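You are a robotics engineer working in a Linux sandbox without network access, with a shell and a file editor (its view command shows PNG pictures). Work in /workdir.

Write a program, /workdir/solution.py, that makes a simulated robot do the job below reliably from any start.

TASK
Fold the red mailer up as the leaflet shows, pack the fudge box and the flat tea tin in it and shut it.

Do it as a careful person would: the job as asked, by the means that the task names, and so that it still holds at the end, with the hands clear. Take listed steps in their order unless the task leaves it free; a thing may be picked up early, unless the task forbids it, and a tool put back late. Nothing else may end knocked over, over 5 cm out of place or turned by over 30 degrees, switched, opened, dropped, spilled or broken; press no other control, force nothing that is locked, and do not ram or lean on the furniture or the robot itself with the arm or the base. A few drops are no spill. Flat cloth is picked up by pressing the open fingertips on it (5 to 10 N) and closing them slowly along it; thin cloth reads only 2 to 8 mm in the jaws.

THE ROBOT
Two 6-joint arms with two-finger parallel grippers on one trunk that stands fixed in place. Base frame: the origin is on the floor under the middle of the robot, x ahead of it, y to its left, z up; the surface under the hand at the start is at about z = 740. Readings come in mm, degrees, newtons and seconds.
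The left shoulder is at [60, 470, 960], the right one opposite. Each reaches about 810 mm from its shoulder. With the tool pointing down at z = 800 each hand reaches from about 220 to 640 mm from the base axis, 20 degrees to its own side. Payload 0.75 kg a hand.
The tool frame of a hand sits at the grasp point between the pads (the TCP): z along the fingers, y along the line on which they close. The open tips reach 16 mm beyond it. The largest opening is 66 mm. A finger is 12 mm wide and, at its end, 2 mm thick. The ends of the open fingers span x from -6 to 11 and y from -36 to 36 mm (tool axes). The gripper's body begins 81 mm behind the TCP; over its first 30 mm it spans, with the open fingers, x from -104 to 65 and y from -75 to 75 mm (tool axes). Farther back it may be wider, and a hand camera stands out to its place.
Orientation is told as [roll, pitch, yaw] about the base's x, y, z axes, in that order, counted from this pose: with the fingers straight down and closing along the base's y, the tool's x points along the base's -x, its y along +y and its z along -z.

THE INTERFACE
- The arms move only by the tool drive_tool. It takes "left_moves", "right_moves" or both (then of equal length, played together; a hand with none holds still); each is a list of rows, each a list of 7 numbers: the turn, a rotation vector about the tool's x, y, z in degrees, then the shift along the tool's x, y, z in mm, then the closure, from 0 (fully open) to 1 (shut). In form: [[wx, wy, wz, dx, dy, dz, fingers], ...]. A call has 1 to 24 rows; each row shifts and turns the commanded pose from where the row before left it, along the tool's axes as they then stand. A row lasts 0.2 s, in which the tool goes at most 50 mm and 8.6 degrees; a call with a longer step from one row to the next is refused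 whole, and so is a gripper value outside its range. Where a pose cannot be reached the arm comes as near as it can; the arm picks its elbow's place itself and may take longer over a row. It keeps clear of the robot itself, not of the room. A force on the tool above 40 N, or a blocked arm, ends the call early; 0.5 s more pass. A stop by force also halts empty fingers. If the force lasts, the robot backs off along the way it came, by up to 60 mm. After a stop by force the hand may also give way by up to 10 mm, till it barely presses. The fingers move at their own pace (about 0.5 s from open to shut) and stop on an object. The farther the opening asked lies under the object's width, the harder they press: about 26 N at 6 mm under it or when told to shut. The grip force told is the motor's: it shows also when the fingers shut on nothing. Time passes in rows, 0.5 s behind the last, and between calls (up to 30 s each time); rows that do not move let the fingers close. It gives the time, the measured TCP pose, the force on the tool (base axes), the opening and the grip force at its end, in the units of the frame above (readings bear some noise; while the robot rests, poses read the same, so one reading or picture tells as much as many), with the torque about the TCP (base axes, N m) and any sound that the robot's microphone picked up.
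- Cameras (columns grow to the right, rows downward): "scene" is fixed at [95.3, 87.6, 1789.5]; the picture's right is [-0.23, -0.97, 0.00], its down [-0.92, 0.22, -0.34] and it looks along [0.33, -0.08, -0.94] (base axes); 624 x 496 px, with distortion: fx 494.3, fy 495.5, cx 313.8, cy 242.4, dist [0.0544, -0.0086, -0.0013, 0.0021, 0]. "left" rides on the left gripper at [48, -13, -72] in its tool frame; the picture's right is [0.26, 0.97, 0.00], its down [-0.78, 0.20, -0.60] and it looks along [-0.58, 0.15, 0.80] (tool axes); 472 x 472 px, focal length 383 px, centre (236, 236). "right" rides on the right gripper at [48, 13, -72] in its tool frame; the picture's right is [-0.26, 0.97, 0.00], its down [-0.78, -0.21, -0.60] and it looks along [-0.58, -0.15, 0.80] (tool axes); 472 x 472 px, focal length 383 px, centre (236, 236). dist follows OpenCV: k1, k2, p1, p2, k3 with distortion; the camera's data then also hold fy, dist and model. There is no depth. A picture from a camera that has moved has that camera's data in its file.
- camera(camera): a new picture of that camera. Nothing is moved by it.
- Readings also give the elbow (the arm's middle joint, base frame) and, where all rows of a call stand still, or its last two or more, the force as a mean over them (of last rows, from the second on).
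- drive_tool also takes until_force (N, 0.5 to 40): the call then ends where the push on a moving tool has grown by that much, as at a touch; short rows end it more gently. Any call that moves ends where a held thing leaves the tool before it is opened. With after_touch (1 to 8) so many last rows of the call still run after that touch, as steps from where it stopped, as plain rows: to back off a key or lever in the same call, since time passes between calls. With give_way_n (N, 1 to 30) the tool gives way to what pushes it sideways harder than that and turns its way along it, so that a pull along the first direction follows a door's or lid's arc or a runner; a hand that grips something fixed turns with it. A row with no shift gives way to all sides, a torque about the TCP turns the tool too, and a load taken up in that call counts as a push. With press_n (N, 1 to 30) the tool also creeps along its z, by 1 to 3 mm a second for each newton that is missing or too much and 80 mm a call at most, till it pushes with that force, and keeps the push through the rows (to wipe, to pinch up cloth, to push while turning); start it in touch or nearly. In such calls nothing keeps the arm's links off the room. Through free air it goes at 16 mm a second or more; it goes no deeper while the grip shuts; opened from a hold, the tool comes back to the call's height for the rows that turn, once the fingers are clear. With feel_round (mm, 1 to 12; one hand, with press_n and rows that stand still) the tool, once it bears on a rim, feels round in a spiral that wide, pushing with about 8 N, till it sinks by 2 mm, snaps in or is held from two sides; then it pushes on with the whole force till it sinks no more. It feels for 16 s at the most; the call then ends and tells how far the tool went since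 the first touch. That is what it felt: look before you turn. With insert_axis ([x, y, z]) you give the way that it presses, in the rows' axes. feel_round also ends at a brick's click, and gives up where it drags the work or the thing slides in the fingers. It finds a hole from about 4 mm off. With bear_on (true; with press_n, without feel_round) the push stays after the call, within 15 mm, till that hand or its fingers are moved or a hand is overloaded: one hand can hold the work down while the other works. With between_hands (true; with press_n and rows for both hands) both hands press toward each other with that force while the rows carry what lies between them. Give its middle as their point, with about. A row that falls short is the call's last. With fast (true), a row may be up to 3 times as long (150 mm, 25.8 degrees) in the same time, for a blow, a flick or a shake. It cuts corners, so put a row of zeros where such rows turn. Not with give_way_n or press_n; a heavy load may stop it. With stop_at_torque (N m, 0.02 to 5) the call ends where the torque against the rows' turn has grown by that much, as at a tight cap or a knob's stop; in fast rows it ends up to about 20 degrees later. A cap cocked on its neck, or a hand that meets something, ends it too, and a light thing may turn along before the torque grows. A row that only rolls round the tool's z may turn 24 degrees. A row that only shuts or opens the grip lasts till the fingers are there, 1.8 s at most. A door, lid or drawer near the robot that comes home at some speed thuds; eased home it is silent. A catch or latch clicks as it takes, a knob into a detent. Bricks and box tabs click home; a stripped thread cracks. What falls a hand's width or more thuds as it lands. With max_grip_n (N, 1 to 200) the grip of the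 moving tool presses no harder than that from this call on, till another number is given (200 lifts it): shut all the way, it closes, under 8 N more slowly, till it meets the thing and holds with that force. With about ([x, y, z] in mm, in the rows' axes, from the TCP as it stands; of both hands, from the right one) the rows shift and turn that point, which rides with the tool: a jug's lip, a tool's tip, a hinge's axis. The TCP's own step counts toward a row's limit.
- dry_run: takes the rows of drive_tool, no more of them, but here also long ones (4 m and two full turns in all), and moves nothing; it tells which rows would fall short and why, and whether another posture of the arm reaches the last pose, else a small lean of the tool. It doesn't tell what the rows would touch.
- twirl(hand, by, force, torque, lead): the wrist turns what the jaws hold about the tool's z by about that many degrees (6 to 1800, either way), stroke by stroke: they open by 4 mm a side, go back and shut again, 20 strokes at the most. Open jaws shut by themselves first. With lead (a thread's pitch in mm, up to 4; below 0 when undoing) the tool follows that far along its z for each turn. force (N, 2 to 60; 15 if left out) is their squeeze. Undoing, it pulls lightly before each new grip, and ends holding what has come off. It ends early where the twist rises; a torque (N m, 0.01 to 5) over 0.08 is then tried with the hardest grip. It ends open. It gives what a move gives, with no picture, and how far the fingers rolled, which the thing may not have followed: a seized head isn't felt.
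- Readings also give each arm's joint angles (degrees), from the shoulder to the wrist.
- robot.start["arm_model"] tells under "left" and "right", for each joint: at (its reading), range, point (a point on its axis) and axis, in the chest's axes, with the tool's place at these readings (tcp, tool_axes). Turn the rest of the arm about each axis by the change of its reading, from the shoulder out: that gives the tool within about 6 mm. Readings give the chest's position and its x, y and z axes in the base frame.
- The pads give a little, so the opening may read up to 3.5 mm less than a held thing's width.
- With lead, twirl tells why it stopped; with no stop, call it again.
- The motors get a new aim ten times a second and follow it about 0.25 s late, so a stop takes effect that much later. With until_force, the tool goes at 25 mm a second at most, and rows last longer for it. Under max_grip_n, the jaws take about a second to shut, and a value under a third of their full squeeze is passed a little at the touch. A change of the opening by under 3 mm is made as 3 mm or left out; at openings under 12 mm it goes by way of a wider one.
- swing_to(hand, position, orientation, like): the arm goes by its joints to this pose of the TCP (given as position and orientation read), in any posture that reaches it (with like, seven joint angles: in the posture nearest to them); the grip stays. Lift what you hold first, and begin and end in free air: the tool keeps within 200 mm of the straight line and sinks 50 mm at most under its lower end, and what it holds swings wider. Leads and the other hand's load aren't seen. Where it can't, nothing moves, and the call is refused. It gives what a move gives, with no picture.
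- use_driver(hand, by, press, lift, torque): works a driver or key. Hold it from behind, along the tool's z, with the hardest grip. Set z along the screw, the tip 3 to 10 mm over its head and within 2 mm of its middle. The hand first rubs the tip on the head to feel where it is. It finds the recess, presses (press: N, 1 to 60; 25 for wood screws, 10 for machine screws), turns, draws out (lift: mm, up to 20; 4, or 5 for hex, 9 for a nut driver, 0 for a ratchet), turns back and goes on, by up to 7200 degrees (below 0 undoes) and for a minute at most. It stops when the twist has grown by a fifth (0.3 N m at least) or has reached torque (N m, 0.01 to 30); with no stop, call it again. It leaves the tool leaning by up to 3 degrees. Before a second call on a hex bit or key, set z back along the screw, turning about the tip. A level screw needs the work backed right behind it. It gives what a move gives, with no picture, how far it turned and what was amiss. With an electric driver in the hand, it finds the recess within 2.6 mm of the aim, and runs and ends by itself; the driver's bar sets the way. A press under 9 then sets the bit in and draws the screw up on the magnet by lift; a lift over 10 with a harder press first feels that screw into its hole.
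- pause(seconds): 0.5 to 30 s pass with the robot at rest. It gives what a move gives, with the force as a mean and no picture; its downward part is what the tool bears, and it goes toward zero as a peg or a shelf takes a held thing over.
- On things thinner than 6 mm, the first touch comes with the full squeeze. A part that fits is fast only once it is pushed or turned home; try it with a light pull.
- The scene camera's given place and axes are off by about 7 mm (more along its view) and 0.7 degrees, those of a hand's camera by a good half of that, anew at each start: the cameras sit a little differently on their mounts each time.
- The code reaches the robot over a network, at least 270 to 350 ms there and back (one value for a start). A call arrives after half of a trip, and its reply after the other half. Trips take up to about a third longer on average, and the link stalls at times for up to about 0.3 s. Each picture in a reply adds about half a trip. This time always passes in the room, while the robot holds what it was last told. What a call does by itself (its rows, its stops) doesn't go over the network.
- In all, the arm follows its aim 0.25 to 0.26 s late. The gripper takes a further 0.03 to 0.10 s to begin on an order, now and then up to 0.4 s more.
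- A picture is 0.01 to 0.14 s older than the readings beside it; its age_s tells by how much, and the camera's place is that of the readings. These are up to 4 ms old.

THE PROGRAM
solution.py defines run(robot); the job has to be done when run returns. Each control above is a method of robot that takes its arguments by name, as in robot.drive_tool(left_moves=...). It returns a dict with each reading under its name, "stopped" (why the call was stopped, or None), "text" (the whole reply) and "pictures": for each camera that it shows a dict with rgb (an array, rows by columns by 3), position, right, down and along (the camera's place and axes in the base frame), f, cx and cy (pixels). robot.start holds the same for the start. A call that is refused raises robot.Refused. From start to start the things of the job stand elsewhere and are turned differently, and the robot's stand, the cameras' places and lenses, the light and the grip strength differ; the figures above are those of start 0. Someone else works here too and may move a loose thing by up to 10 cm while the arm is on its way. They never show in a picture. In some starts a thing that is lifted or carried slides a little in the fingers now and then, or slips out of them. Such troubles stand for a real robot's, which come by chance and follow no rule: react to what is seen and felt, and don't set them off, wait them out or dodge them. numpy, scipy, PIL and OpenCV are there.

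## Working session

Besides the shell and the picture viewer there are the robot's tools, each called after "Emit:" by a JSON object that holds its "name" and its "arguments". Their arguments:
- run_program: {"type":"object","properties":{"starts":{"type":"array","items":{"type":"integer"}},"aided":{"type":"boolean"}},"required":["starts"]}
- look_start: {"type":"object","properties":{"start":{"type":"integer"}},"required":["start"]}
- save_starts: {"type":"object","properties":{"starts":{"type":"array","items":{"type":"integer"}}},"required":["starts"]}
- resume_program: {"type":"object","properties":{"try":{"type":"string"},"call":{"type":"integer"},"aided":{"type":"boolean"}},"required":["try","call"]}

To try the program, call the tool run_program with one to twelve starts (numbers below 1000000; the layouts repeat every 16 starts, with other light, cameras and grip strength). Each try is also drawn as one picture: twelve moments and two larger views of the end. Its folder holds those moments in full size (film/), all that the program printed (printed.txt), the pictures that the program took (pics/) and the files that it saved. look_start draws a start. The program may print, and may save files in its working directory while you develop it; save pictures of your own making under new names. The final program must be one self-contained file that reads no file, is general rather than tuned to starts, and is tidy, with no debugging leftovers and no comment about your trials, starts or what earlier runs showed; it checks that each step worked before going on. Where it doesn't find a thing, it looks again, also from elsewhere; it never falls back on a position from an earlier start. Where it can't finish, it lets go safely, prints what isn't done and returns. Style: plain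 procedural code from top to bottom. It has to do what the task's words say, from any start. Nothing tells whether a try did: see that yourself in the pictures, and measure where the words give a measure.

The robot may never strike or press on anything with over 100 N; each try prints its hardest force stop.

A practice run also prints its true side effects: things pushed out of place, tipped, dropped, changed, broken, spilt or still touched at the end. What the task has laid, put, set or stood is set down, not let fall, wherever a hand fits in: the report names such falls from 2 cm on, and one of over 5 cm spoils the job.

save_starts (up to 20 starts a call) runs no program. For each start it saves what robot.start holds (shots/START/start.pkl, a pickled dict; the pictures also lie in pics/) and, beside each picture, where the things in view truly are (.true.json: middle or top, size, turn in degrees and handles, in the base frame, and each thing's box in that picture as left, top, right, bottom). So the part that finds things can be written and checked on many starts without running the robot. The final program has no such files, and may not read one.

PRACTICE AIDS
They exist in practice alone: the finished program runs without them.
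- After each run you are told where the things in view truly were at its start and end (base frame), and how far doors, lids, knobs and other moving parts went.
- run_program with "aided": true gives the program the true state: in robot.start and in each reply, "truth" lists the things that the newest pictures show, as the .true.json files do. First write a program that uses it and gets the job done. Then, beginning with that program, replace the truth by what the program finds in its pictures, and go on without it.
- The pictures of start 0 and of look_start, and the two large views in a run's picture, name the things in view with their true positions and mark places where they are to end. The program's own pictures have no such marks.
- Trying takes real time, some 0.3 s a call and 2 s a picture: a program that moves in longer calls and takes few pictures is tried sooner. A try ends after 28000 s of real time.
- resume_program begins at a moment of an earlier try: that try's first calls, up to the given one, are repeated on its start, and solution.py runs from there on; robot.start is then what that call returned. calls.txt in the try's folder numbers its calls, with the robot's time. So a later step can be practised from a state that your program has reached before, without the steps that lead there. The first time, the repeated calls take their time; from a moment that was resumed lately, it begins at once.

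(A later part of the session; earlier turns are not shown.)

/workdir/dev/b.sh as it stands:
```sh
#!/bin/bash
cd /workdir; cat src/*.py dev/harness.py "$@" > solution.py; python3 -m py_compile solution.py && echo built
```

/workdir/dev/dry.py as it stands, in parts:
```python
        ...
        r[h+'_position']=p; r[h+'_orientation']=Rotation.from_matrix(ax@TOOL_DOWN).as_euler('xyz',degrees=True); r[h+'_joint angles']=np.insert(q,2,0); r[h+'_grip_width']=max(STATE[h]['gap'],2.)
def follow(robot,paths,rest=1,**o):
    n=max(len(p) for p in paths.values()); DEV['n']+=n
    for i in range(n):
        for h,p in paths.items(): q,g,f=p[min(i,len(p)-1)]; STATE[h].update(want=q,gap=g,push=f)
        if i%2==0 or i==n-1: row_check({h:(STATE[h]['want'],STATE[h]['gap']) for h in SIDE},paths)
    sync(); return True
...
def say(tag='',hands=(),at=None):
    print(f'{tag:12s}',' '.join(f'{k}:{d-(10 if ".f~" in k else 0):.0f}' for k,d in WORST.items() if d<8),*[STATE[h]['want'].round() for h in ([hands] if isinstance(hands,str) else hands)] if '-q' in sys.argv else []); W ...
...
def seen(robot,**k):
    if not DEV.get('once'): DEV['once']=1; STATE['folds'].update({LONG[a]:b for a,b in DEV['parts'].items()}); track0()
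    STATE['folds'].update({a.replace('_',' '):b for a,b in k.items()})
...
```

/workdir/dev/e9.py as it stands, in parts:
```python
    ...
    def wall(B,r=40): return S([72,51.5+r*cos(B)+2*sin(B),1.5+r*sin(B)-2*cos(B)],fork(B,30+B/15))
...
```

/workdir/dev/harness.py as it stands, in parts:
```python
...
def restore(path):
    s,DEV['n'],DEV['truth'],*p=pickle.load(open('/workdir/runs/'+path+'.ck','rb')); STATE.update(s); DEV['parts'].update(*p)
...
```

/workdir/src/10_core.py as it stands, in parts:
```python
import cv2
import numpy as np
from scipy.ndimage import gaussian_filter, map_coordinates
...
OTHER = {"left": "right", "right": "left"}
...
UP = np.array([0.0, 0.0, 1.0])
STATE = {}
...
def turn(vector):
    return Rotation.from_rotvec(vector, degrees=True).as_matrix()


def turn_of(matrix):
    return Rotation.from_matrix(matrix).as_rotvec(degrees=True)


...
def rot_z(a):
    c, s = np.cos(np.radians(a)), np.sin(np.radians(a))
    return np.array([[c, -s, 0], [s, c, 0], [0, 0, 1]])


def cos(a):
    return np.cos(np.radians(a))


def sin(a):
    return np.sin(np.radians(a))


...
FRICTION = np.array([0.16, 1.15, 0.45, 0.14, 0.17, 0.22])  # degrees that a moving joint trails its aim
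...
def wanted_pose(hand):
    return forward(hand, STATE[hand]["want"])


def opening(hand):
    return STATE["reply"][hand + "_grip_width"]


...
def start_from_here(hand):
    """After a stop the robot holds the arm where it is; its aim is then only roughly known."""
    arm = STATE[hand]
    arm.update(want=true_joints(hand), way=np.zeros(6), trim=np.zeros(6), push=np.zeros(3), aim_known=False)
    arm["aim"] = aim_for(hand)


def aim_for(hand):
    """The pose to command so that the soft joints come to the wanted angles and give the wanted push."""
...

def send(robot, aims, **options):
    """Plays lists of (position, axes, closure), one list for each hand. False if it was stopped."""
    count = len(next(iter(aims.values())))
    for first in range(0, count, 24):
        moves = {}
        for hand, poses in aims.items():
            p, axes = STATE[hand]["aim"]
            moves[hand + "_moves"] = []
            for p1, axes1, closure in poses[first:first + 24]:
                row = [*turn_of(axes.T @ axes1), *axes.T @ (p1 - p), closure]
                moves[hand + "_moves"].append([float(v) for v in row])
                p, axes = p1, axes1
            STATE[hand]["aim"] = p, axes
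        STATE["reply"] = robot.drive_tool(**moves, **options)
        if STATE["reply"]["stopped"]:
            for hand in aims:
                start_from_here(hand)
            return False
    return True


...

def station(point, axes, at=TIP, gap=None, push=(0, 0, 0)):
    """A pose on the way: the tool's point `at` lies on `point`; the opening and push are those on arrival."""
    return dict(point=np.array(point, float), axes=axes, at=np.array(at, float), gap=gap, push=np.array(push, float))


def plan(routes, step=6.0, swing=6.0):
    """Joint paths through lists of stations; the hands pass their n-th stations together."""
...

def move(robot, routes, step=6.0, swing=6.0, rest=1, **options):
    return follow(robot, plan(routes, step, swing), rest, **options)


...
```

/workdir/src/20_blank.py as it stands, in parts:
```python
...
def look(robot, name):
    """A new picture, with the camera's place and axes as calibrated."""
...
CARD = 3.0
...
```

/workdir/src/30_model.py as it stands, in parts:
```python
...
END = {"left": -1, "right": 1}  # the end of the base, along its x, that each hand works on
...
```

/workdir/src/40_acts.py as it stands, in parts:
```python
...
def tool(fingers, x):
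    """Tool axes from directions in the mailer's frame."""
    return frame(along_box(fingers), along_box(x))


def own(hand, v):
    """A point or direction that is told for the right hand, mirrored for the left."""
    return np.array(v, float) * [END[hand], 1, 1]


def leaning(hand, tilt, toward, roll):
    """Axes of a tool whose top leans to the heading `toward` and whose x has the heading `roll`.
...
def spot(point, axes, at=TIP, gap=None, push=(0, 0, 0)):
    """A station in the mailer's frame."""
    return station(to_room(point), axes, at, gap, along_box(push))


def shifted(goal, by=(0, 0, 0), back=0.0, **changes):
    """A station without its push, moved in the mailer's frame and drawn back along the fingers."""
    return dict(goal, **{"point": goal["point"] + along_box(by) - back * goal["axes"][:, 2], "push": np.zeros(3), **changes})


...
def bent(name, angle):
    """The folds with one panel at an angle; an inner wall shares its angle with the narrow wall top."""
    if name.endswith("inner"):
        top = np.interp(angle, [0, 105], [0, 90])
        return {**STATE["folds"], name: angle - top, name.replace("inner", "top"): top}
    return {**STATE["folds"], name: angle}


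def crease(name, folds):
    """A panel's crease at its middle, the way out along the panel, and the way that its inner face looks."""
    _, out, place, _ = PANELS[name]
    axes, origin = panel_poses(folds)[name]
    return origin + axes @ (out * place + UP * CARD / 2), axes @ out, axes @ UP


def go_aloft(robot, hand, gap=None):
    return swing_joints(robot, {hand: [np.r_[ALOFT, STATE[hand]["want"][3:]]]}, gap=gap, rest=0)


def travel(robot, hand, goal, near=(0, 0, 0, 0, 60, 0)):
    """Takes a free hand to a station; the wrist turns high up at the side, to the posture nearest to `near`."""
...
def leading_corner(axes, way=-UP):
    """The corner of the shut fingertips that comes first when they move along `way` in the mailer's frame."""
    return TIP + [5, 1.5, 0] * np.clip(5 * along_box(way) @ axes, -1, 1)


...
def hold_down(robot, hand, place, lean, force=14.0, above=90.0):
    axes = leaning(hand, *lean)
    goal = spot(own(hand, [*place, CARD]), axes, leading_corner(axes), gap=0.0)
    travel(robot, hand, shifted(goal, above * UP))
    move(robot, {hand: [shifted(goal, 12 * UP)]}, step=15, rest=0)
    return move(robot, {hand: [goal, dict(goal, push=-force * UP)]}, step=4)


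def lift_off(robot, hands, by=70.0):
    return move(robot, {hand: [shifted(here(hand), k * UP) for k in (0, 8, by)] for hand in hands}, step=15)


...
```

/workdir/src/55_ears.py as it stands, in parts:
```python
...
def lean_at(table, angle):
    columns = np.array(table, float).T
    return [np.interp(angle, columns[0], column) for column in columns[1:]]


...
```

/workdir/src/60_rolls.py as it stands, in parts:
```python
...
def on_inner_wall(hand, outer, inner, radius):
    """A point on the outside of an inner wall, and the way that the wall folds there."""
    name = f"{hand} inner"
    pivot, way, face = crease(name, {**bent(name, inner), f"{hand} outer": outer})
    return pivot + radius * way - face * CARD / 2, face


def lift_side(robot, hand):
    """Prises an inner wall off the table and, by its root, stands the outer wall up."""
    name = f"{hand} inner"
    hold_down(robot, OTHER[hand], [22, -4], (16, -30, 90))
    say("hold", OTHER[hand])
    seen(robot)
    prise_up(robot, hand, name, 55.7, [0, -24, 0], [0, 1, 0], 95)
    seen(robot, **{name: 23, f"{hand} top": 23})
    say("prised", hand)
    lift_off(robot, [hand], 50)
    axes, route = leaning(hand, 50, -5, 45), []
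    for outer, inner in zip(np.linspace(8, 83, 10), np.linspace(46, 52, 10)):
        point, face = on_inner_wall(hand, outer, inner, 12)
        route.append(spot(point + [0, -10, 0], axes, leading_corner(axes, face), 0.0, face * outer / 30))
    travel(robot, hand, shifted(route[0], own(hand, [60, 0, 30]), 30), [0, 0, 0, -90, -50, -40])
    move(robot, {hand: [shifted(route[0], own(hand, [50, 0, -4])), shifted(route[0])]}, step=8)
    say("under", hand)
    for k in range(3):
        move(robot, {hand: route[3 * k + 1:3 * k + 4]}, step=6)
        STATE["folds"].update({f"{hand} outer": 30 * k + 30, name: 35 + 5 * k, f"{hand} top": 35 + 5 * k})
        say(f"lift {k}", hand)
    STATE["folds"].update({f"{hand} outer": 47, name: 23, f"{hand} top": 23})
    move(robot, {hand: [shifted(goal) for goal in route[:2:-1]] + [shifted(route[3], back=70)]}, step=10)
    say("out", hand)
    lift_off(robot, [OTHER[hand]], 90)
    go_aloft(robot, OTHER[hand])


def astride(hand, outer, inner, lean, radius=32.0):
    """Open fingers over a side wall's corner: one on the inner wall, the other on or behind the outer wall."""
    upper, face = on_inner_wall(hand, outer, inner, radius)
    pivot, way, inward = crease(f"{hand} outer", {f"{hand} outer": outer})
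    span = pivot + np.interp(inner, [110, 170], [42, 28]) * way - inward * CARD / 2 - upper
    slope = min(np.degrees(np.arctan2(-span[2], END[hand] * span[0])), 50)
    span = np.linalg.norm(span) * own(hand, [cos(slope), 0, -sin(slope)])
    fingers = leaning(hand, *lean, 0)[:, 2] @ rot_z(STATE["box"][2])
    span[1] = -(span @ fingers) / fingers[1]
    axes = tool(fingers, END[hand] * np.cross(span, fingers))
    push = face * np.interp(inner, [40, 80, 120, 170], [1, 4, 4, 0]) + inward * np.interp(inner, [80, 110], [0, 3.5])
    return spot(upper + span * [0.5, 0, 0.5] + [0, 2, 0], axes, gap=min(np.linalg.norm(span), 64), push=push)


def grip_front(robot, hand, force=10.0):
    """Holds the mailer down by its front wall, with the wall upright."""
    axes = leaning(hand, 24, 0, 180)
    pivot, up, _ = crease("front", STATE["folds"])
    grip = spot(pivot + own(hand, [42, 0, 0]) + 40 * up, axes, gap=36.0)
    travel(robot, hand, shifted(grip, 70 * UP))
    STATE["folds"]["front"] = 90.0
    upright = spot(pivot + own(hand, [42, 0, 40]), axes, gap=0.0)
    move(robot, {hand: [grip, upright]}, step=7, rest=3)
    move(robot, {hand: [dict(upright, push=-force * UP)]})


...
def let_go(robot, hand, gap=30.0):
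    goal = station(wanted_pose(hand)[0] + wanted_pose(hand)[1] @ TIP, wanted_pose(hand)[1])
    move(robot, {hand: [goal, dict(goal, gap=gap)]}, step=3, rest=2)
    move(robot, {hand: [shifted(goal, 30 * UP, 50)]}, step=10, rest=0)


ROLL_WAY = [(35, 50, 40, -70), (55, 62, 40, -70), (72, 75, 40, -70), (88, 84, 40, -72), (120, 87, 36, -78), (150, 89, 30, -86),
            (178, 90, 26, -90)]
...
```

View /workdir/runs/027_start13/film.png

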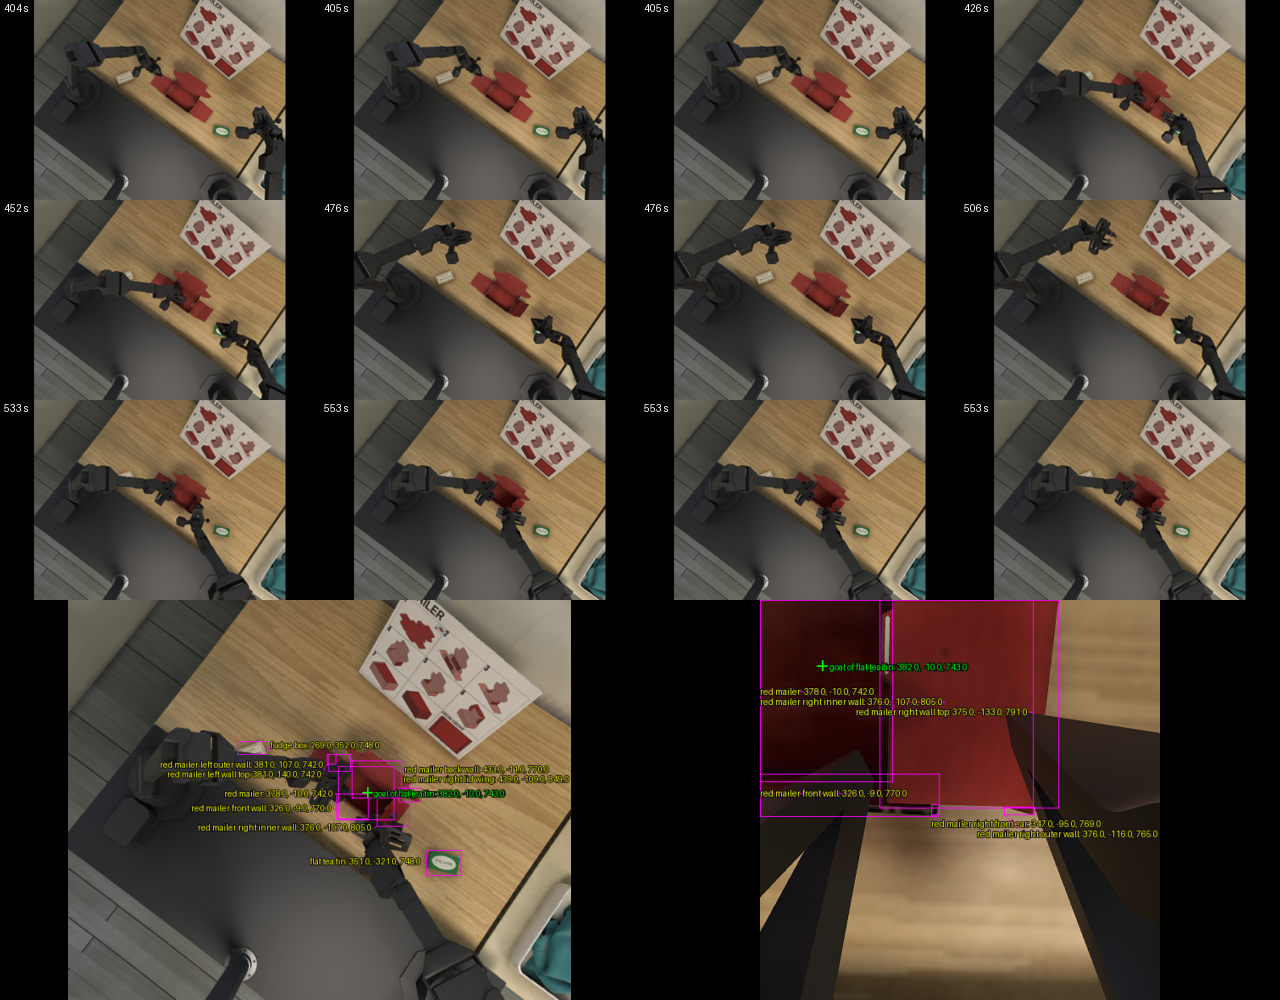

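```bash
cd /workdir; python3 -c "
import json
t=json.load(open('shots/13/pics/000_scene.true.json'))
for a in (t if isinstance(t,list) else t['things']): print(a)
" | cut -c1-420; tail -20 runs/027_start13/calls.txt | cut -c1-200
```

```text
{'name': 'red mailer', 'centre': [330.0, -1.0, 741.0], 'size': [176.0, 103.0, 3.0], 'yaw': -79.0, 'tilt': 0, 'foot_top_z': [740.0, 743.0], 'box': [312, 222, 394, 289]}
{'name': 'fudge box', 'centre': [269.0, 352.0, 748.0], 'size': [100.0, 52.0, 17.0], 'yaw': 148.0, 'tilt': 0, 'foot_top_z': [740.0, 757.0], 'box': [202, 175, 248, 210]}
{'name': 'red mailer inside', 'top': [334.0, 0.0, 743.0], 'size': [132.0, 76.0], 'yaw': -79.0}
{'name': 'flat tea tin', 'centre': [351.0, -321.0, 748.0], 'size': [90.0, 54.0, 17.0], 'yaw': 112.0, 'tilt': 0, 'foot_top_z': [740.0, 757.0]}
{'name': 'red mailer left back ear', 'centre': [387.0, 120.0, 741.0], 'handles': [[380.0, 136.0, 741.0]], 'moves': 'turns', 'axis': [0.98, 0.19, 0.0], 'pivot': [394.0, 98.0, 741.0], 'now': 0.0, 'shut_open': [90.0, 0.0], 'box': [315, 200, 340, 221]}
{'name': 'red mailer left lid wing', 'centre': [468.0, 126.0, 741.0], 'handles': [[474.0, 148.0, 741.0]], 'moves': 'turns', 'axis': [0.98, 0.19, 0.0], 'pivot': [470.0, 105.0, 741.0], 'now': 0.0, 'shut_open': [90.0, 0.0], 'box': [333, 169, 358, 202]}
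{'name': 'red mailer left inner wall', 'centre': [295.0, 177.0, 741.0], 'handles': [[291.0, 197.0, 741.0]], 'moves': 'turns', 'axis': [0.98, 0.19, 0.0], 'pivot': [301.0, 149.0, 741.0], 'now': -0.0, 'shut_open': [90.0, 0.0], 'box': [270, 204, 306, 247]}
{'name': 'red mailer right outer wall', 'centre': [353.0, -116.0, 741.0], 'moves': 'turns', 'axis': [-0.98, -0.19, 0.0], 'pivot': [348.0, -88.0, 741.0], 'now': -0.0, 'shut_open': [90.0, 0.0], 'box': [377, 251, 413, 300]}
{'name': 'red mailer left wall top', 'centre': [301.0, 146.0, 741.0], 'moves': 'turns', 'axis': [0.98, 0.19, 0.0], 'pivot': [302.0, 143.0, 741.0], 'now': -0.0, 'shut_open': [90.0, 0.0], 'box': [290, 213, 308, 248]}
{'name': 'red mailer right wall top', 'centre': [360.0, -148.0, 741.0], 'moves': 'turns', 'axis': [-0.98, -0.19, 0.0], 'pivot': [359.0, -144.0, 741.0], 'now': -0.0, 'shut_open': [90.0, 0.0], 'box': [399, 264, 416, 297]}
{'name': 'red mailer right front ear', 'centre': [274.0, -122.0, 741.0], 'handles': [[281.0, -138.0, 741.0]], 'moves': 'turns', 'axis': [-0.98, -0.19, 0.0], 'pivot': [267.0, -100.0, 741.0], 'now': -0.0, 'shut_open': [90.0, 0.0], 'box': [366, 290, 391, 313]}
{'name': 'red mailer right inner wall', 'centre': [366.0, -179.0, 741.0], 'handles': [[370.0, -199.0, 741.0]], 'moves': 'turns', 'axis': [-0.98, -0.19, 0.0], 'pivot': [360.0, -151.0, 741.0], 'now': -0.0, 'shut_open': [90.0, 0.0], 'box': [403, 267, 426, 307]}
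{'name': 'red mailer left outer wall', 'centre': [308.0, 114.0, 741.0], 'moves': 'turns', 'axis': [0.98, 0.19, 0.0], 'pivot': [313.0, 86.0, 741.0], 'now': -0.0, 'shut_open': [90.0, 0.0], 'box': [291, 212, 329, 259]}
{'name': 'red mailer right back ear', 'centre': [429.0, -91.0, 741.0], 'handles': [[428.0, -108.0, 741.0]], 'moves': 'turns', 'axis': [-0.98, -0.19, 0.0], 'pivot': [427.0, -68.0, 741.0], 'now': 0.0, 'shut_open': [90.0, 0.0], 'box': [393, 231, 416, 254]}
{'name': 'red mailer front wall', 'centre': [252.0, -17.0, 741.0], 'moves': 'turns', 'axis': [-0.19, 0.98, 0.0], 'pivot': [280.0, -11.0, 741.0], 'now': 0.0, 'shut_open': [90.0, 0.0], 'box': [303, 260, 376, 310]}
{'name': 'red mailer back wall', 'centre': [410.0, 15.0, 741.0], 'moves': 'turns', 'axis': [0.19, -0.98, 0.0], 'pivot': [381.0, 9.0, 741.0], 'now': -0.0, 'shut_open': [90.0, 0.0], 'box': [331, 202, 402, 250]}
180 500.1 s drive_tool
181 505.8 s drive_tool
182 510.5 s drive_tool
183 514.8 s drive_tool
184 516.3 s drive_tool
185 520.2 s drive_tool
186 522.3 s swing_to
187 526.8 s drive_tool
188 530.2 s drive_tool
189 533.0 s drive_tool
190 535.7 s drive_tool
191 538.0 s drive_tool
192 539.9 s drive_tool
193 541.8 s drive_tool
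194 544.0 s drive_tool
195 545.9 s drive_tool
196 547.8 s drive_tool
197 549.8 s drive_tool
198 552.5 s drive_tool
199 552.8 s camera
```

```bash
cd /workdir; python3 - <<'E'
import re
s=open('src/10_core.py').read()
old=s[s.index('def send('):s.index('def station(')]
new='''def send(robot, aims):
    """Plays lists of (position, axes, closure), one list for each hand; returns how many rows were left by a stop."""
    count = len(next(iter(aims.values())))
    for first in range(0, count, 24):
        moves = {}
        for hand, poses in aims.items():
            p, axes = STATE[hand]["aim"]
            moves[hand + "_moves"] = []
            for p1, axes1, closure in poses[first:first + 24]:
                row = [*turn_of(axes.T @ axes1), *axes.T @ (p1 - p), closure]
                moves[hand + "_moves"].append([float(v) for v in row])
                p, axes = p1, axes1
            STATE[hand]["aim"] = p, axes
        STATE["reply"] = robot.drive_tool(**moves)
        if STATE["reply"]["stopped"]:
            for hand in aims:
                start_from_here(hand)
            row = re.search(r"row (\\d+)", STATE["reply"]["stopped"])
            return max(count - first - (int(row.group(1)) if row else 1) + 1, 1)
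    return 0


def aim_rows(paths, rest):
    """The poses to command for joint paths, and for each the step of the paths that it belongs to."""
    aims, steps = {hand: [] for hand in paths}, []

    def add_row(step):
        new = {hand: aim_for(hand) for hand in paths}
        old = {hand: aims[hand][-1][:2] if aims[hand] else STATE[hand]["aim"] for hand in paths}
        turns = {hand: turn_of(old[hand][1].T @ new[hand][1]) for hand in paths}
        parts = int(max(max(np.linalg.norm(new[h][0] - old[h][0]) / 48, np.linalg.norm(turns[h]) / 8.4) for h in paths)) + 1
        steps.extend([step] * parts)
        for hand in paths:
            for k in np.arange(1, parts + 1) / parts:
                aims[hand].append((old[hand][0] + k * (new[hand][0] - old[hand][0]), old[hand][1] @ turn(k * turns[hand]),
                                   float(np.clip(1 - STATE[hand]["gap"] / 66, 0, 1))))

    for i in range(max(len(path) for path in paths.values()) + rest):
        now = {hand: path[min(i, len(path) - 1)] for hand, path in paths.items()}
        reverses = False
        for hand, (q, _, _) in now.items():
            arm = STATE[hand]
            way = np.clip(arm["way"] + (q - arm["want"]) / 0.06, -1, 1)
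            reverses |= np.any((np.abs(way - arm["way"]) * FRICTION > 0.8) & (np.abs(q - arm["want"]) > 0.15))
            arm["way"] = way
        if reverses:
            add_row(i)
        for hand, (q, gap, push) in now.items():
            STATE[hand].update(want=q, gap=gap, push=push)
        add_row(i)
    return aims, steps


def follow(robot, paths, rest=1, carrying=False):
    """Plays lists of (true joint angles, opening, push), one list for each hand; False if it was stopped.

    Card that slides between the fingers counts to the robot as lost: that ends the move only while `carrying`."""
    for _ in range(6):
        aims, steps = aim_rows(paths, rest)
        left = send(robot, aims)
        if not left or carrying or "held thing" not in STATE["reply"]["stopped"]:
            return not left
        paths = {hand: path[min(max(steps[-left] - 1, 0), len(path) - 1):] for hand, path in paths.items()}
        for hand, path in paths.items():
            STATE[hand].update(gap=path[0][1])
    return False


'''
s=s.replace(old,new).replace('import cv2\n','import re\n\nimport cv2\n',1)
s=s.replace('''def move(robot, routes, step=6.0, swing=6.0, rest=1, **options):
    return follow(robot, plan(routes, step, swing), rest, **options)''','''def move(robot, routes, step=6.0, swing=6.0, rest=1, carrying=False):
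    return follow(robot, plan(routes, step, swing), rest, carrying)''')
open('src/10_core.py','w').write(s)

s=open('src/60_rolls.py').read()
old=s[s.index('def astride('):s.index('def grip_front(')]
new='''def astride(hand, outer, inner, radius, height, lean):
    """Open fingers over a side wall's corner: one `radius` down the inner wall, the other `height` up the outer one."""
    upper, face = on_inner_wall(hand, outer, inner, radius)
    pivot, way, inward = crease(f"{hand} outer", {f"{hand} outer": outer})
    span = pivot + height * way - inward * CARD / 2 - upper
    slope = min(np.degrees(np.arctan2(-span[2], END[hand] * span[0])), 50)
    span = np.linalg.norm(span) * own(hand, [cos(slope), 0, -sin(slope)])
    fingers = leaning(hand, *lean, 0)[:, 2] @ rot_z(STATE["box"][2])
    span[1] = -(span @ fingers) / fingers[1]
    axes = tool(fingers, END[hand] * np.cross(span, fingers))
    push = face * np.interp(inner, [40, 80, 120, 170], [1, 4, 4, 0]) + inward * np.interp(inner, [80, 110, 170], [0, 3.5, 0])
    return spot(upper + span * [0.5, 0, 0.5] + [0, 2, 0], axes, gap=min(np.linalg.norm(span), 64), push=push)


'''
s=s.replace(old,new)
old=s[s.index('ROLL_WAY ='):]
new='''# Rows of an inner wall's angle, the outer wall's, the fingers' places on the two, and the tool's lean.
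ROLL_WAY = [(35, 50, 32, 42, 40, -70), (55, 62, 32, 42, 40, -70), (72, 75, 32, 42, 40, -70), (88, 84, 32, 42, 40, -72),
            (120, 87, 36, 38, 36, -78), (140, 89, 44, 26, 30, -86), (158, 90, 48, 15, 24, -90), (180, 90, 46, 13, 24, -90)]


def roll_at(hand, inner):
    outer, radius, height, *lean = lean_at(ROLL_WAY, inner)
    return astride(hand, outer, inner, radius, height, lean)


def roll_in(robot, hand):
    """Pinches an inner wall down against the outer one until its tab clicks into the base."""
    seen(robot)
    start = roll_at(hand, 35)
    travel(robot, hand, shifted(start, own(hand, [25, 0, 20]), 40))
    move(robot, {hand: [shifted(start, own(hand, [15, 0, 0])), start]}, step=8)
    say("at", hand)
    roll_on(robot, hand, 35)


def roll_on(robot, hand, begin):
    marks = [a for a in (35, 60, 85, 106, 125, 140, 150, 158, 165, 172, 180) if a >= begin]
    for a0, a1 in zip(marks, marks[1:]):
        move(robot, {hand: [roll_at(hand, a) for a in np.linspace(a0, a1, 4)[1:]]}, step=5)
        STATE["folds"] = {**bent(f"{hand} inner", a1), f"{hand} outer": lean_at(ROLL_WAY, a1)[0]}
        say(f"roll {a1:.0f} gap {opening(hand)}/{STATE[hand]['gap']:.0f}", hand)
    end = roll_at(hand, 180)
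    move(robot, {hand: [dict(end, gap=0.0)]}, step=2, rest=3)
    say(f"shut {opening(hand)}", hand)
    move(robot, {hand: [dict(end, gap=0.0, push=-8 * UP)]}, rest=2)
    say(f"down {opening(hand)}", hand)
    move(robot, {hand: [shifted(end, gap=30.0)]}, step=3, rest=2)
    say("open", hand)
    move(robot, {hand: [shifted(end, back=80, gap=30.0)]}, step=10)
    say("out", hand)
'''
s=s.replace(old,new)
open('src/60_rolls.py','w').write(s)
E
cat > dev/e18.py <<'E'
def main(robot):
    restore('027_start13/191'); seen(robot)
    roll_on(robot,'right',106); look(robot,'scene'); seen(robot); say('done')
E
python3 dev/dry.py dev/e18.py -q; dev/b.sh dev/e18.py
```

```text
builtTraceback (most recent call last):
  File "/workdir/dev/dry.py", line 49, in <module>
    main(Fake()); say('end')
    ~~~~^^^^^^^^
  File "<string>", line 3, in main
  File "<string>", line 1092, in roll_on
  File "<string>", line 318, in move
TypeError: follow() takes from 2 to 3 positional arguments but 4 were given
```

```bash
cd /workdir; sed -i 's/def follow(robot,paths,rest=1,\*\*o):/def follow(robot,paths,rest=1,*a,**o):/' dev/dry.py; python3 dev/dry.py dev/e18.py -q
```

```text
roll 125 gap 40.09571498409162/40 r.f~right inner:-3 [ 62.  34. 104. -56.  32. -70.]
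roll 140 gap 37.48083522375444/37 r.f~right inner:-4 [ 61.  36.  99. -45.  36. -86.]
roll 150 gap 32.469048297336876/32 r.f~right inner:-3 [ 60.  37.  97. -39.  38. -94.]
roll 158 gap 27.393544757114594/27 r.f~right inner:-3 [ 59.  38.  95. -34.  39. -98.]
roll 165 gap 21.915492913406556/22 r.f~right inner:-3 [  59.   38.   96.  -34.   38. -103.]
roll 172 gap 16.300610632055733/16 r.f~front:-2 r.f~right inner:-4 [  59.   38.   97.  -35.   38. -106.]
roll 180 gap 9.579205097367558/10 r.f~right inner:-5 [  59.   37.   98.  -35.   37. -102.]
shut 2.0     r.f~right outer:-5 r.f~right top:-5 r.f~right inner:-5 [  59.   37.   98.  -35.   37. -102.]
down 2.0     r.f~right outer:-5 r.f~right top:-5 r.f~right inner:-5 [  59.   37.   98.  -35.   37. -102.]
open          [  59.   37.   98.  -35.   37. -102.]
out           [  63.   26.  101.  -30.   46. -105.]
done         
end          
```

Emit:
{"name": "resume_program", "arguments": {"try": "027_start13", "call": 191, "aided": true}}

```text
start 13: the program ran to its end; ended at 562 s after 13 calls; force stops 0; side effects: gift mailer front is still touched; picture: runs/028_start13/film.png
truly, at the start (base frame, mm): red mailer middle [330.0, -1.0, 741.0], turned -79.0 degrees; fudge box middle [269.0, 352.0, 748.0], turned 148.0 degrees; red mailer inside top [334.0, 0.0, 743.0], turned -79.0 degrees; flat tea tin middle [351.0, -321.0, 748.0], turned 112.0 degrees; red mailer left back ear middle [387.0, 120.0, 741.0], turned to 0.0 degrees (shut 90.0, open 0.0); red mailer left lid wing middle [468.0, 126.0, 741.0], turned to 0.0 degrees (shut 90.0, open 0.0); red mailer left inner wall middle [295.0, 177.0, 741.0], turned to -0.0 degrees (shut 90.0, open 0.0); red mailer right outer wall middle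 [353.0, -116.0, 741.0], turned to -0.0 degrees (shut 90.0, open 0.0); red mailer left wall top middle [301.0, 146.0, 741.0], turned to -0.0 degrees (shut 90.0, open 0.0); red mailer right wall top middle [360.0, -148.0, 741.0], turned to -0.0 degrees (shut 90.0, open 0.0); red mailer right front ear middle [274.0, -122.0, 741.0], turned to -0.0 degrees (shut 90.0, open 0.0); red mailer right inner wall middle [366.0, -179.0, 741.0], turned to -0.0 degrees (shut 90.0, open 0.0); red mailer left outer wall middle [308.0, 114.0, 741.0], turned to -0.0 degrees (shut 90.0, open 0.0); red mailer right back ear middle [429.0, -91.0, 741.0], turned to 0.0 degrees (shut 90.0, open 0.0); red mailer front wall middle [252.0, -17.0, 741.0], turned to 0.0 degrees (shut 90.0, open 0.0); red mailer back wall middle [410.0, 15.0, 741.0], turned to -0.0 degrees (shut 90.0, open 0.0)
truly, at the end (base frame, mm): red mailer middle [378.0, -10.0, 742.0], turned -91.0 degrees; fudge box middle [269.0, 352.0, 748.0], turned 148.0 degrees; red mailer inside top [382.0, -10.0, 743.0], turned -91.0 degrees; flat tea tin middle [351.0, -321.0, 748.0], turned 112.0 degrees; red mailer left front ear middle [349.0, 77.0, 770.0], turned to 87.0 degrees (shut 90.0, open 0.0); red mailer right wall top middle [377.0, -95.0, 800.0], turned to 76.6 degrees (shut 90.0, open 0.0); red mailer front wall middle [326.0, -9.0, 770.0], turned to 88.5 degrees (shut 90.0, open 0.0); red mailer right front ear middle [347.0, -95.0, 770.0], turned to 89.4 degrees (shut 90.0, open 0.0); red mailer right inner wall middle [377.0, -91.0, 773.0], turned to 102.5 degrees (shut 90.0, open 0.0); red mailer right outer wall middle [377.0, -98.0, 771.0], turned to 89.6 degrees (shut 90.0, open 0.0); red mailer left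 back ear middle [411.0, 76.0, 771.0], turned to 85.2 degrees (shut 90.0, open 0.0); red mailer right back ear middle [409.0, -95.0, 771.0], turned to 89.4 degrees (shut 90.0, open 0.0); red mailer left outer wall middle [380.0, 108.0, 742.0], turned to 0.7 degrees (shut 90.0, open 0.0); red mailer right lid wing middle [439.0, -109.0, 849.0], turned to 1.0 degrees (shut 90.0, open 0.0); red mailer left wall top middle [380.0, 140.0, 742.0], turned to 0.1 degrees (shut 90.0, open 0.0); red mailer back wall middle [432.0, -11.0, 771.0], turned to 84.0 degrees (shut 90.0, open 0.0)
truly, parts that move: red mailer left back ear turns from 90 (shut) to 0 (open) degrees: 0 at the start, 0 to 88.3 on the way, 85.2 at the end; red mailer left lid wing turns from 90 (shut) to 0 (open) degrees: 0 at the start, 0 to 0.1 on the way, 0.1 at the end; red mailer left inner wall turns from 90 (shut) to 0 (open) degrees: -0 at the start, -0 to -0 on the way, -0 at the end; red mailer right outer wall turns from 90 (shut) to 0 (open) degrees: -0 at the start, -0 to 90.4 on the way, 89.6 at the end; red mailer left wall top turns from 90 (shut) to 0 (open) degrees: -0 at the start, -0 to 0.1 on the way, 0.1 at the end; red mailer right wall top turns from 90 (shut) to 0 (open) degrees: -0 at the start, -0 to 93.3 on the way, 76.6 at the end; red mailer right front ear turns from 90 (shut) to 0 (open) degrees: -0 at the start, -0 to 90.1 on the way, 89.4 at the end; red mailer right inner wall turns from 90 (shut) to 0 (open) degrees: -0 at the start, -0 to 109 on the way, 102.5 at the end
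[192] roll 125 gap 40.2/40 r:[71.4 -0.4 36.2] e[ 0.3 -2.4 -2.5] F[ 2. -1.  4.] | B=83 F=89 Lbe=85 Lfe=87 Rbe=90 Rfe=90 Rin=42 Rout=90 Rtop=90 box 379 -9 741 yaw -90 tilt 0
[193] roll 140 gap 37.5/37 r:[71.7 -0.  26.6] e[ 0.4 -2.  -1.1] F[ 1. -2.  3.] | B=84 F=89 Lbe=85 Lfe=87 Rbe=90 Rfe=90 Rin=53 Rout=90 Rtop=91 box 379 -9 741 yaw -90 tilt 0
[194] roll 150 gap 32.8/32 r:[73.2  0.8 21.6] e[-0.2 -1.2  0.4] F[ 3. -2.  4.] | B=84 F=89 Lbe=85 Lfe=87 Rbe=90 Rfe=90 Rin=59 Rout=90 Rtop=93 box 379 -9 741 yaw -90 tilt 0
[195] roll 158 gap 27.0/27 r:[76.6  1.4 18.3] e[ 0.8 -0.6  2. ] F[ 2. -2.  2.] | B=84 F=89 Lbe=85 Lfe=87 Rbe=90 Rfe=90 Rin=67 Rout=90 Rtop=93 box 380 -9 741 yaw -90 tilt 0
[196] roll 165 gap 23.5/22 r:[78.7  1.4 17.8] e[ 0.1 -0.6  2.6] F[-4.  1. -2.] | B=85 F=89 Lbe=85 Lfe=87 Rbe=89 Rfe=89 Rin=79 Rout=89 Rtop=87 box 380 -9 742 yaw -90 tilt 1
   !! 197 stopped in row 4 (right hand): the held thing left the tool; the commanded pose is now the measured one
[198] roll 172 gap 15.2/16 r:[82.9  5.7 17.9] e[1.4 3.7 3.3] F[ 4. -0.  6.] | B=84 F=88 Lbe=85 Lfe=87 Rbe=90 Rfe=90 Rin=109 Rout=90 Rtop=70 box 380 -8 742 yaw -89 tilt 0
[199] roll 180 gap 10.8/10 r:[84.4  4.5 16.8] e[-0.3  2.5  2.6] F[-4.  2.  0.] | B=84 F=88 Lbe=85 Lfe=87 Rbe=90 Rfe=90 Rin=105 Rout=90 Rtop=75 box 380 -8 742 yaw -90 tilt 0
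[200] shut 10.0 r:[84.6  4.1 16.9] e[-0.1  2.1  2.7] F[-3.  2.  0.] | B=84 F=88 Lbe=85 Lfe=87 Rbe=90 Rfe=90 Rin=106 Rout=90 Rtop=75 box 380 -9 742 yaw -90 tilt 0
[201] down 9.8 r:[85.   3.5 16.8] e[0.3 1.5 2.6] F[-6.  4.  7.] | B=84 F=88 Lbe=85 Lfe=87 Rbe=90 Rfe=90 Rin=106 Rout=90 Rtop=75 box 379 -9 742 yaw -90 tilt 0
[202] open r:[87.1  3.3 16.2] e[2.4 1.3 2. ] F[-1.  1. -0.] | B=84 F=88 Lbe=85 Lfe=87 Rbe=89 Rfe=90 Rin=103 Rout=90 Rtop=76 box 378 -9 741 yaw -90 tilt 0
[203] out r:[ 85.6 -30.9  86.1] e[ 0.8 -0.4 -1.3] F[-4.  2. -2.] | B=84 F=88 Lbe=85 Lfe=87 Rbe=89 Rfe=89 Rin=103 Rout=90 Rtop=76 box 378 -10 742 yaw -91 tilt 0
[204] done | B=84 F=88 Lbe=85 Lfe=87 Rbe=89 Rfe=89 Rin=103 Rout=90 Rtop=76 box 378 -10 742 yaw -91 tilt 0
```

```bash
cd /workdir; cat > dev/e19.py <<'E'
def main(robot):
    restore('028_start13/204'); seen(robot); h='right'
    ax=leaning(h,24,-90,-90)
    ax=wanted_pose(h)[1]
    top=spot(own(h,[82.5,0,62]),ax,leading_corner(ax),gap=0.0)
    move(robot,{h:[shifted(top,15*UP)]},step=8); say('above',h)
    for f in (0,4,8,12,16):
        move(robot,{h:[dict(top,push=-f*UP)]},step=4); say(f'press {f}',h); print(STATE['reply']['text'][:60], [k for k in STATE['reply'] if 'sound' in k or 'heard' in k])
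    lift_off(robot,[h],40); say('off',h)
    look(robot,'scene'); seen(robot); say('done')
E
dev/b.sh dev/e19.py
```

```text
built
```

Emit:
{"name": "resume_program", "arguments": {"try": "028_start13", "call": 204, "aided": true}}

```text
start 13: the program ran to its end; ended at 575 s after 8 calls; force stops 0; side effects: gift mailer front is still touched; picture: runs/029_start13/film.png
truly, at the start (base frame, mm): red mailer middle [330.0, -1.0, 741.0], turned -79.0 degrees; fudge box middle [269.0, 352.0, 748.0], turned 148.0 degrees; red mailer inside top [334.0, 0.0, 743.0], turned -79.0 degrees; flat tea tin middle [351.0, -321.0, 748.0], turned 112.0 degrees; red mailer left back ear middle [387.0, 120.0, 741.0], turned to 0.0 degrees (shut 90.0, open 0.0); red mailer left lid wing middle [468.0, 126.0, 741.0], turned to 0.0 degrees (shut 90.0, open 0.0); red mailer left inner wall middle [295.0, 177.0, 741.0], turned to -0.0 degrees (shut 90.0, open 0.0); red mailer right outer wall middle [353.0, -116.0, 741.0], turned to -0.0 degrees (shut 90.0, open 0.0); red mailer left wall top middle [301.0, 146.0, 741.0], turned to -0.0 degrees (shut 90.0, open 0.0); red mailer right wall top middle [360.0, -148.0, 741.0], turned to -0.0 degrees (shut 90.0, open 0.0); red mailer right front ear middle [274.0, -122.0, 741.0], turned to -0.0 degrees (shut 90.0, open 0.0); red mailer right inner wall middle [366.0, -179.0, 741.0], turned to -0.0 degrees (shut 90.0, open 0.0); red mailer left outer wall middle [308.0, 114.0, 741.0], turned to -0.0 degrees (shut 90.0, open 0.0); red mailer right back ear middle [429.0, -91.0, 741.0], turned to 0.0 degrees (shut 90.0, open 0.0); red mailer front wall middle [252.0, -17.0, 741.0], turned to 0.0 degrees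 (shut 90.0, open 0.0); red mailer back wall middle [410.0, 15.0, 741.0], turned to -0.0 degrees (shut 90.0, open 0.0)
truly, at the end (base frame, mm): red mailer middle [378.0, -10.0, 742.0], turned -91.0 degrees; fudge box middle [269.0, 352.0, 748.0], turned 148.0 degrees; red mailer inside top [382.0, -10.0, 743.0], turned -91.0 degrees; flat tea tin middle [351.0, -321.0, 748.0], turned 112.0 degrees; red mailer right wall top middle [377.0, -95.0, 799.0], turned to 94.3 degrees (shut 90.0, open 0.0); red mailer front wall middle [326.0, -9.0, 770.0], turned to 89.0 degrees (shut 90.0, open 0.0); red mailer right lid wing middle [431.0, -108.0, 850.0], turned to 1.0 degrees (shut 90.0, open 0.0); red mailer right inner wall middle [377.0, -91.0, 771.0], turned to 85.0 degrees (shut 90.0, open 0.0); red mailer right outer wall middle [377.0, -98.0, 771.0], turned to 89.5 degrees (shut 90.0, open 0.0); red mailer left back ear middle [409.0, 77.0, 770.0], turned to 85.2 degrees (shut 90.0, open 0.0); red mailer right back ear middle [407.0, -95.0, 770.0], turned to 89.4 degrees (shut 90.0, open 0.0); red mailer left outer wall middle [380.0, 108.0, 742.0], turned to 0.6 degrees (shut 90.0, open 0.0); red mailer lid middle [432.0, -10.0, 849.0], turned to 0.4 degrees (shut 90.0, open 0.0); red mailer back wall middle [430.0, -10.0, 771.0], turned to 88.5 degrees (shut 90.0, open 0.0); red mailer left wall top middle [380.0, 140.0, 742.0], turned to 0.1 degrees (shut 90.0, open 0.0); red mailer tuck flap middle [434.0, -10.0, 925.0], turned to 0.1 degrees (shut 90.0, open 0.0)
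truly, parts that move: red mailer left back ear turns from 90 (shut) to 0 (open) degrees: 0 at the start, 0 to 85.2 on the way, 85.2 at the end; red mailer left lid wing turns from 90 (shut) to 0 (open) degrees: 0 at the start, 0 to 0.1 on the way, 0.1 at the end; red mailer left inner wall turns from 90 (shut) to 0 (open) degrees: -0 at the start, -0 to -0 on the way, -0 at the end; red mailer right outer wall turns from 90 (shut) to 0 (open) degrees: -0 at the start, -0 to 90.4 on the way, 89.5 at the end; red mailer left wall top turns from 90 (shut) to 0 (open) degrees: -0 at the start, -0 to 0.1 on the way, 0.1 at the end; red mailer right wall top turns from 90 (shut) to 0 (open) degrees: -0 at the start, -0 to 94.3 on the way, 94.3 at the end; red mailer right front ear turns from 90 (shut) to 0 (open) degrees: -0 at the start, -0 to -0 on the way, -0 at the end; red mailer right inner wall turns from 90 (shut) to 0 (open) degrees: -0 at the start, -0 to 109 on the way, 85 at the end
[205] above r:[82.9  4.1 75.7] e[ 0.8 -0.5 -3.4] F[ 2. -1.  1.] | B=84 F=89 Lbe=85 Lfe=87 Rin=102 Rout=90 Rtop=77 box 378 -10 742 yaw -91 tilt 0
   ## 206 {'heard': 'click'}
[206] press 0 r:[83.8  4.6 64.7] e[1.7 0.  0.7] F[ 2. -2.  8.] | B=87 F=89 Lbe=85 Lfe=87 Rin=98 Rout=90 Rtop=81 box 378 -10 742 yaw -91 tilt 0
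clock: 566.1
left_position: [328.3, 45.2, 795.3]
left_orient ['heard']
[207] press 4 r:[83.6  4.6 64.2] e[1.4 0.  0.2] F[ 1. -1. 14.] | B=88 F=89 Lbe=85 Lfe=87 Rin=93 Rout=90 Rtop=86 box 378 -10 742 yaw -91 tilt 0
clock: 567.3
left_position: [328.3, 45.3, 795.2]
left_orient []
[208] press 8 r:[83.5  4.5 63.8] e[ 1.4 -0.1 -0.2] F[-1. -0. 18.] | B=88 F=89 Lbe=85 Lfe=87 Rin=91 Rout=90 Rtop=88 box 378 -9 742 yaw -91 tilt 0
clock: 568.6
left_position: [328.4, 45.3, 795.2]
left_orient []
[209] press 12 r:[83.4  4.5 63.4] e[ 1.2 -0.1 -0.6] F[-2.  0. 27.] | B=88 F=89 Lbe=85 Lfe=87 Rin=85 Rout=90 Rtop=94 box 378 -9 742 yaw -91 tilt 0
clock: 569.8
left_position: [328.4, 45.3, 795.2]
left_orient []
[210] press 16 r:[83.4  4.5 63.4] e[ 1.2 -0.  -0.7] F[-4.  0. 32.] | B=88 F=89 Lbe=85 Lfe=87 Rin=85 Rout=90 Rtop=94 box 378 -9 742 yaw -91 tilt 0
clock: 571.1
left_position: [328.5, 45.3, 795.2]
left_orient []
[211] off r:[ 84.6   3.1 101.1] e[ 1.2 -1.5 -2.2] F[ 0. -1. -2.] | B=88 F=89 Lbe=85 Lfe=87 Rin=85 Rout=90 Rtop=94 box 378 -10 741 yaw -91 tilt 0
[212] done | B=88 F=89 Lbe=85 Lfe=87 Rin=85 Rout=90 Rtop=94 box 378 -10 742 yaw -91 tilt 0
```

```bash
cd /workdir; python3 - <<'E'
s=open('src/60_rolls.py').read()
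s=s.replace('''    hold_down(robot, OTHER[hand], [22, -4], (16, -30, 90))
    say("hold", OTHER[hand])
    seen(robot)
    prise_up''','''    seen(robot)
    prise_up''')
s=s.replace('''    say("out", hand)
    lift_off(robot, [OTHER[hand]], 90)
    go_aloft(robot, OTHER[hand])
''','''    say("out", hand)
''')
old=s[s.index('def roll_in('):]
new='''def side_grip(hand, height, gap=None, down=0.0):
    """The jaws astride the middle of a finished side wall."""
    return spot(own(hand, [85, 0, height]), leaning(hand, 24, -90, 90), gap=gap, push=-down * UP)


def roll_in(robot, hand):
    """Pinches an inner wall down against the outer one, then presses on their top until the tab clicks into the base."""
    seen(robot)
    start = roll_at(hand, 35)
    travel(robot, hand, shifted(start, own(hand, [25, 0, 20]), 40))
    move(robot, {hand: [shifted(start, own(hand, [15, 0, 0])), start]}, step=8)
    say("at", hand)
    marks = (35, 60, 85, 106, 140, 158, 172, 180)
    for a0, a1 in zip(marks, marks[1:]):
        move(robot, {hand: [roll_at(hand, a) for a in np.linspace(a0, a1, 4)[1:]]}, step=5)
        STATE["folds"] = {**bent(f"{hand} inner", a1), f"{hand} outer": lean_at(ROLL_WAY, a1)[0]}
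        say(f"roll {a1:.0f} gap {opening(hand)}/{STATE[hand]['gap']:.0f}", hand)
    end = roll_at(hand, 180)
    move(robot, {hand: [dict(end, gap=0.0)]}, step=2, rest=3)
    say(f"shut {opening(hand)}", hand)
    axes = end["axes"]
    top = spot(own(hand, [82.5, 0, 62]), axes, leading_corner(axes), gap=0.0)
    move(robot, {hand: [dict(end, gap=26.0), shifted(top, 16 * UP, gap=26.0), shifted(top, 14 * UP)]}, step=8)
    say("above", hand)
    move(robot, {hand: [top, dict(top, push=-6 * UP)]}, step=4, rest=2)
    say("pressed", hand)
    move(robot, {hand: [shifted(top), shifted(top, 14 * UP)]}, step=8, rest=0)


def grip_side(robot, hand, force=8.0):
    """From just above a finished side wall, takes hold of it and bears down."""
    move(robot, {hand: [side_grip(hand, 76, 34.0), side_grip(hand, 34, 34.0), side_grip(hand, 34, 0.0)]}, step=7, rest=2)
    move(robot, {hand: [side_grip(hand, 34, 0.0, force)]})
'''
s=s.replace(old,new)
open('src/60_rolls.py','w').write(s)
E
cat > dev/e20.py <<'E'
def main(robot):
    restore('029_start13/212'); seen(robot)
    grip_side(robot,'right'); say('side','right')
    let_go(robot,'left'); say('free','left')
    lift_side(robot,'left')
    roll_in(robot,'left'); say('rolled','left')
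    lift_off(robot,['left'],60); go_aloft(robot,'left'); let_go(robot,'right'); go_aloft(robot,'right')
    look(robot,'scene'); seen(robot); say('done')
E
python3 dev/dry.py dev/e20.py -q; dev/b.sh dev/e20.py
```

```text
side         r.f~right outer:-4 r.f~right top:-4 r.f~right inner:-4 [ 59.  35.  98. -33.  40. -96.]
free          [ 50.  21. 102.  24.  40. 125.]
edge          [  42.   30.  111.   11.   34. -147.]
top           [  48.   28.   98.    7.   48. -137.]
prised        [  48.   27.   97.    7.   51. -136.]
under        l.f~left inner:-8 [ 27.  34. 124. -79. -42. -20.]
lift 0       l.f~left inner:-8 [ 30.  29. 123. -83. -40. -12.]
lift 1       l.f~left inner:-6 [ 33.  27. 120. -85. -37.  -5.]
lift 2       l.f~left inner:-3 [ 38.  28. 116. -86. -34.   1.]
out          l.f~left inner:-11 [ 22.  18. 129. -95. -44.  -6.]
at           l.f~left inner:-6 [ 56.  22. 123. -89.  22.  11.]
roll 60 gap 62.845692211470094/63 l.f~left inner:-8 [ 60.  26. 115. -76.  25.   0.]
roll 85 gap 50.955978476365644/51 l.f~left outer:-5 l.f~left top:-7 l.f~left inner:-9 [ 63.  31. 108. -71.  28. -17.]
roll 106 gap 43.43888304009193/43 l.f~left outer:-4 l.f~left top:-4 l.f~left inner:-5 [ 63.  33. 104. -63.  31. -48.]
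roll 140 gap 37.48083522375444/37 l.f~left inner:-7 hands:1 [ 62.  38.  96. -44.  38. -88.]
roll 158 gap 27.393544757114594/27 l.f~left inner:-4 hands:1 [ 60.  40.  92. -33.  40. -99.]
roll 172 gap 16.300610632055733/16 l.f~left inner:-5 hands:3 [  60.   39.   94.  -34.   39. -107.]
roll 180 gap 9.579205097367558/10 l.f~left inner:-4 hands:7 [  60.   39.   95.  -34.   39. -103.]
shut 2.0     l.f~left front ear:-4 l.f~left back ear:-3 l.f~left outer:-5 l.f~left top:-5 l.f~left inner:-5 [  60.   39.   95.  -34.   39. -103.]
above        hands:8 [  60.   32.   93.  -29.   46. -110.]
pressed      hands:7 [  60.   33.   93.  -30.   45. -109.]
rolled       hands:7 [  60.   32.   93.  -29.   46. -110.]
done         r.f~right outer:-4 r.f~right top:-4 r.f~right inner:-4
end          
built
```

```bash
cd /workdir; sed -i 's/55.7, \[0, -24, 0\]/55.7, [0, -30, 0]/' src/60_rolls.py; cat > dev/e20.py <<'E'
def main(robot):
    restore('029_start13/212'); seen(robot)
    lift_off(robot,['right'],30); go_aloft(robot,'right')
    let_go(robot,'left'); say('free','left'); go_aloft(robot,'left'); look(robot,'scene'); seen(robot)
    grip_front(robot,'right'); say('front','right')
    lift_side(robot,'left')
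    roll_in(robot,'left'); say('rolled','left')
    lift_off(robot,['left'],60); go_aloft(robot,'left'); let_go(robot,'right'); go_aloft(robot,'right')
    look(robot,'scene'); seen(robot); say('done')
E
python3 dev/dry.py dev/e20.py; dev/b.sh dev/e20.py
```

```text
free         
front        
edge         
top          
prised       
under        l.f~left inner:-8
lift 0       l.f~left inner:-8
lift 1       l.f~left inner:-6
lift 2       l.f~left inner:-3
out          l.f~left inner:-11
at           l.f~left inner:-6
roll 60 gap 62.845692211470094/63 l.f~left inner:-8
roll 85 gap 50.955978476365644/51 l.f~left outer:-5 l.f~left top:-7 l.f~left inner:-9
roll 106 gap 43.43888304009193/43 l.f~left outer:-4 l.f~left top:-4 l.f~left inner:-5
roll 140 gap 37.48083522375444/37 l.f~left inner:-7
roll 158 gap 27.393544757114594/27 l.f~left inner:-4
roll 172 gap 16.300610632055733/16 l.f~front:-2 l.f~left inner:-5
roll 180 gap 9.579205097367558/10 l.f~front:-2 l.f~left inner:-4
shut 2.0     l.f~left front ear:-4 l.f~left back ear:-3 l.f~left outer:-5 l.f~left top:-5 l.f~left inner:-5
above        
pressed      
rolled       
done         
end          
built
```

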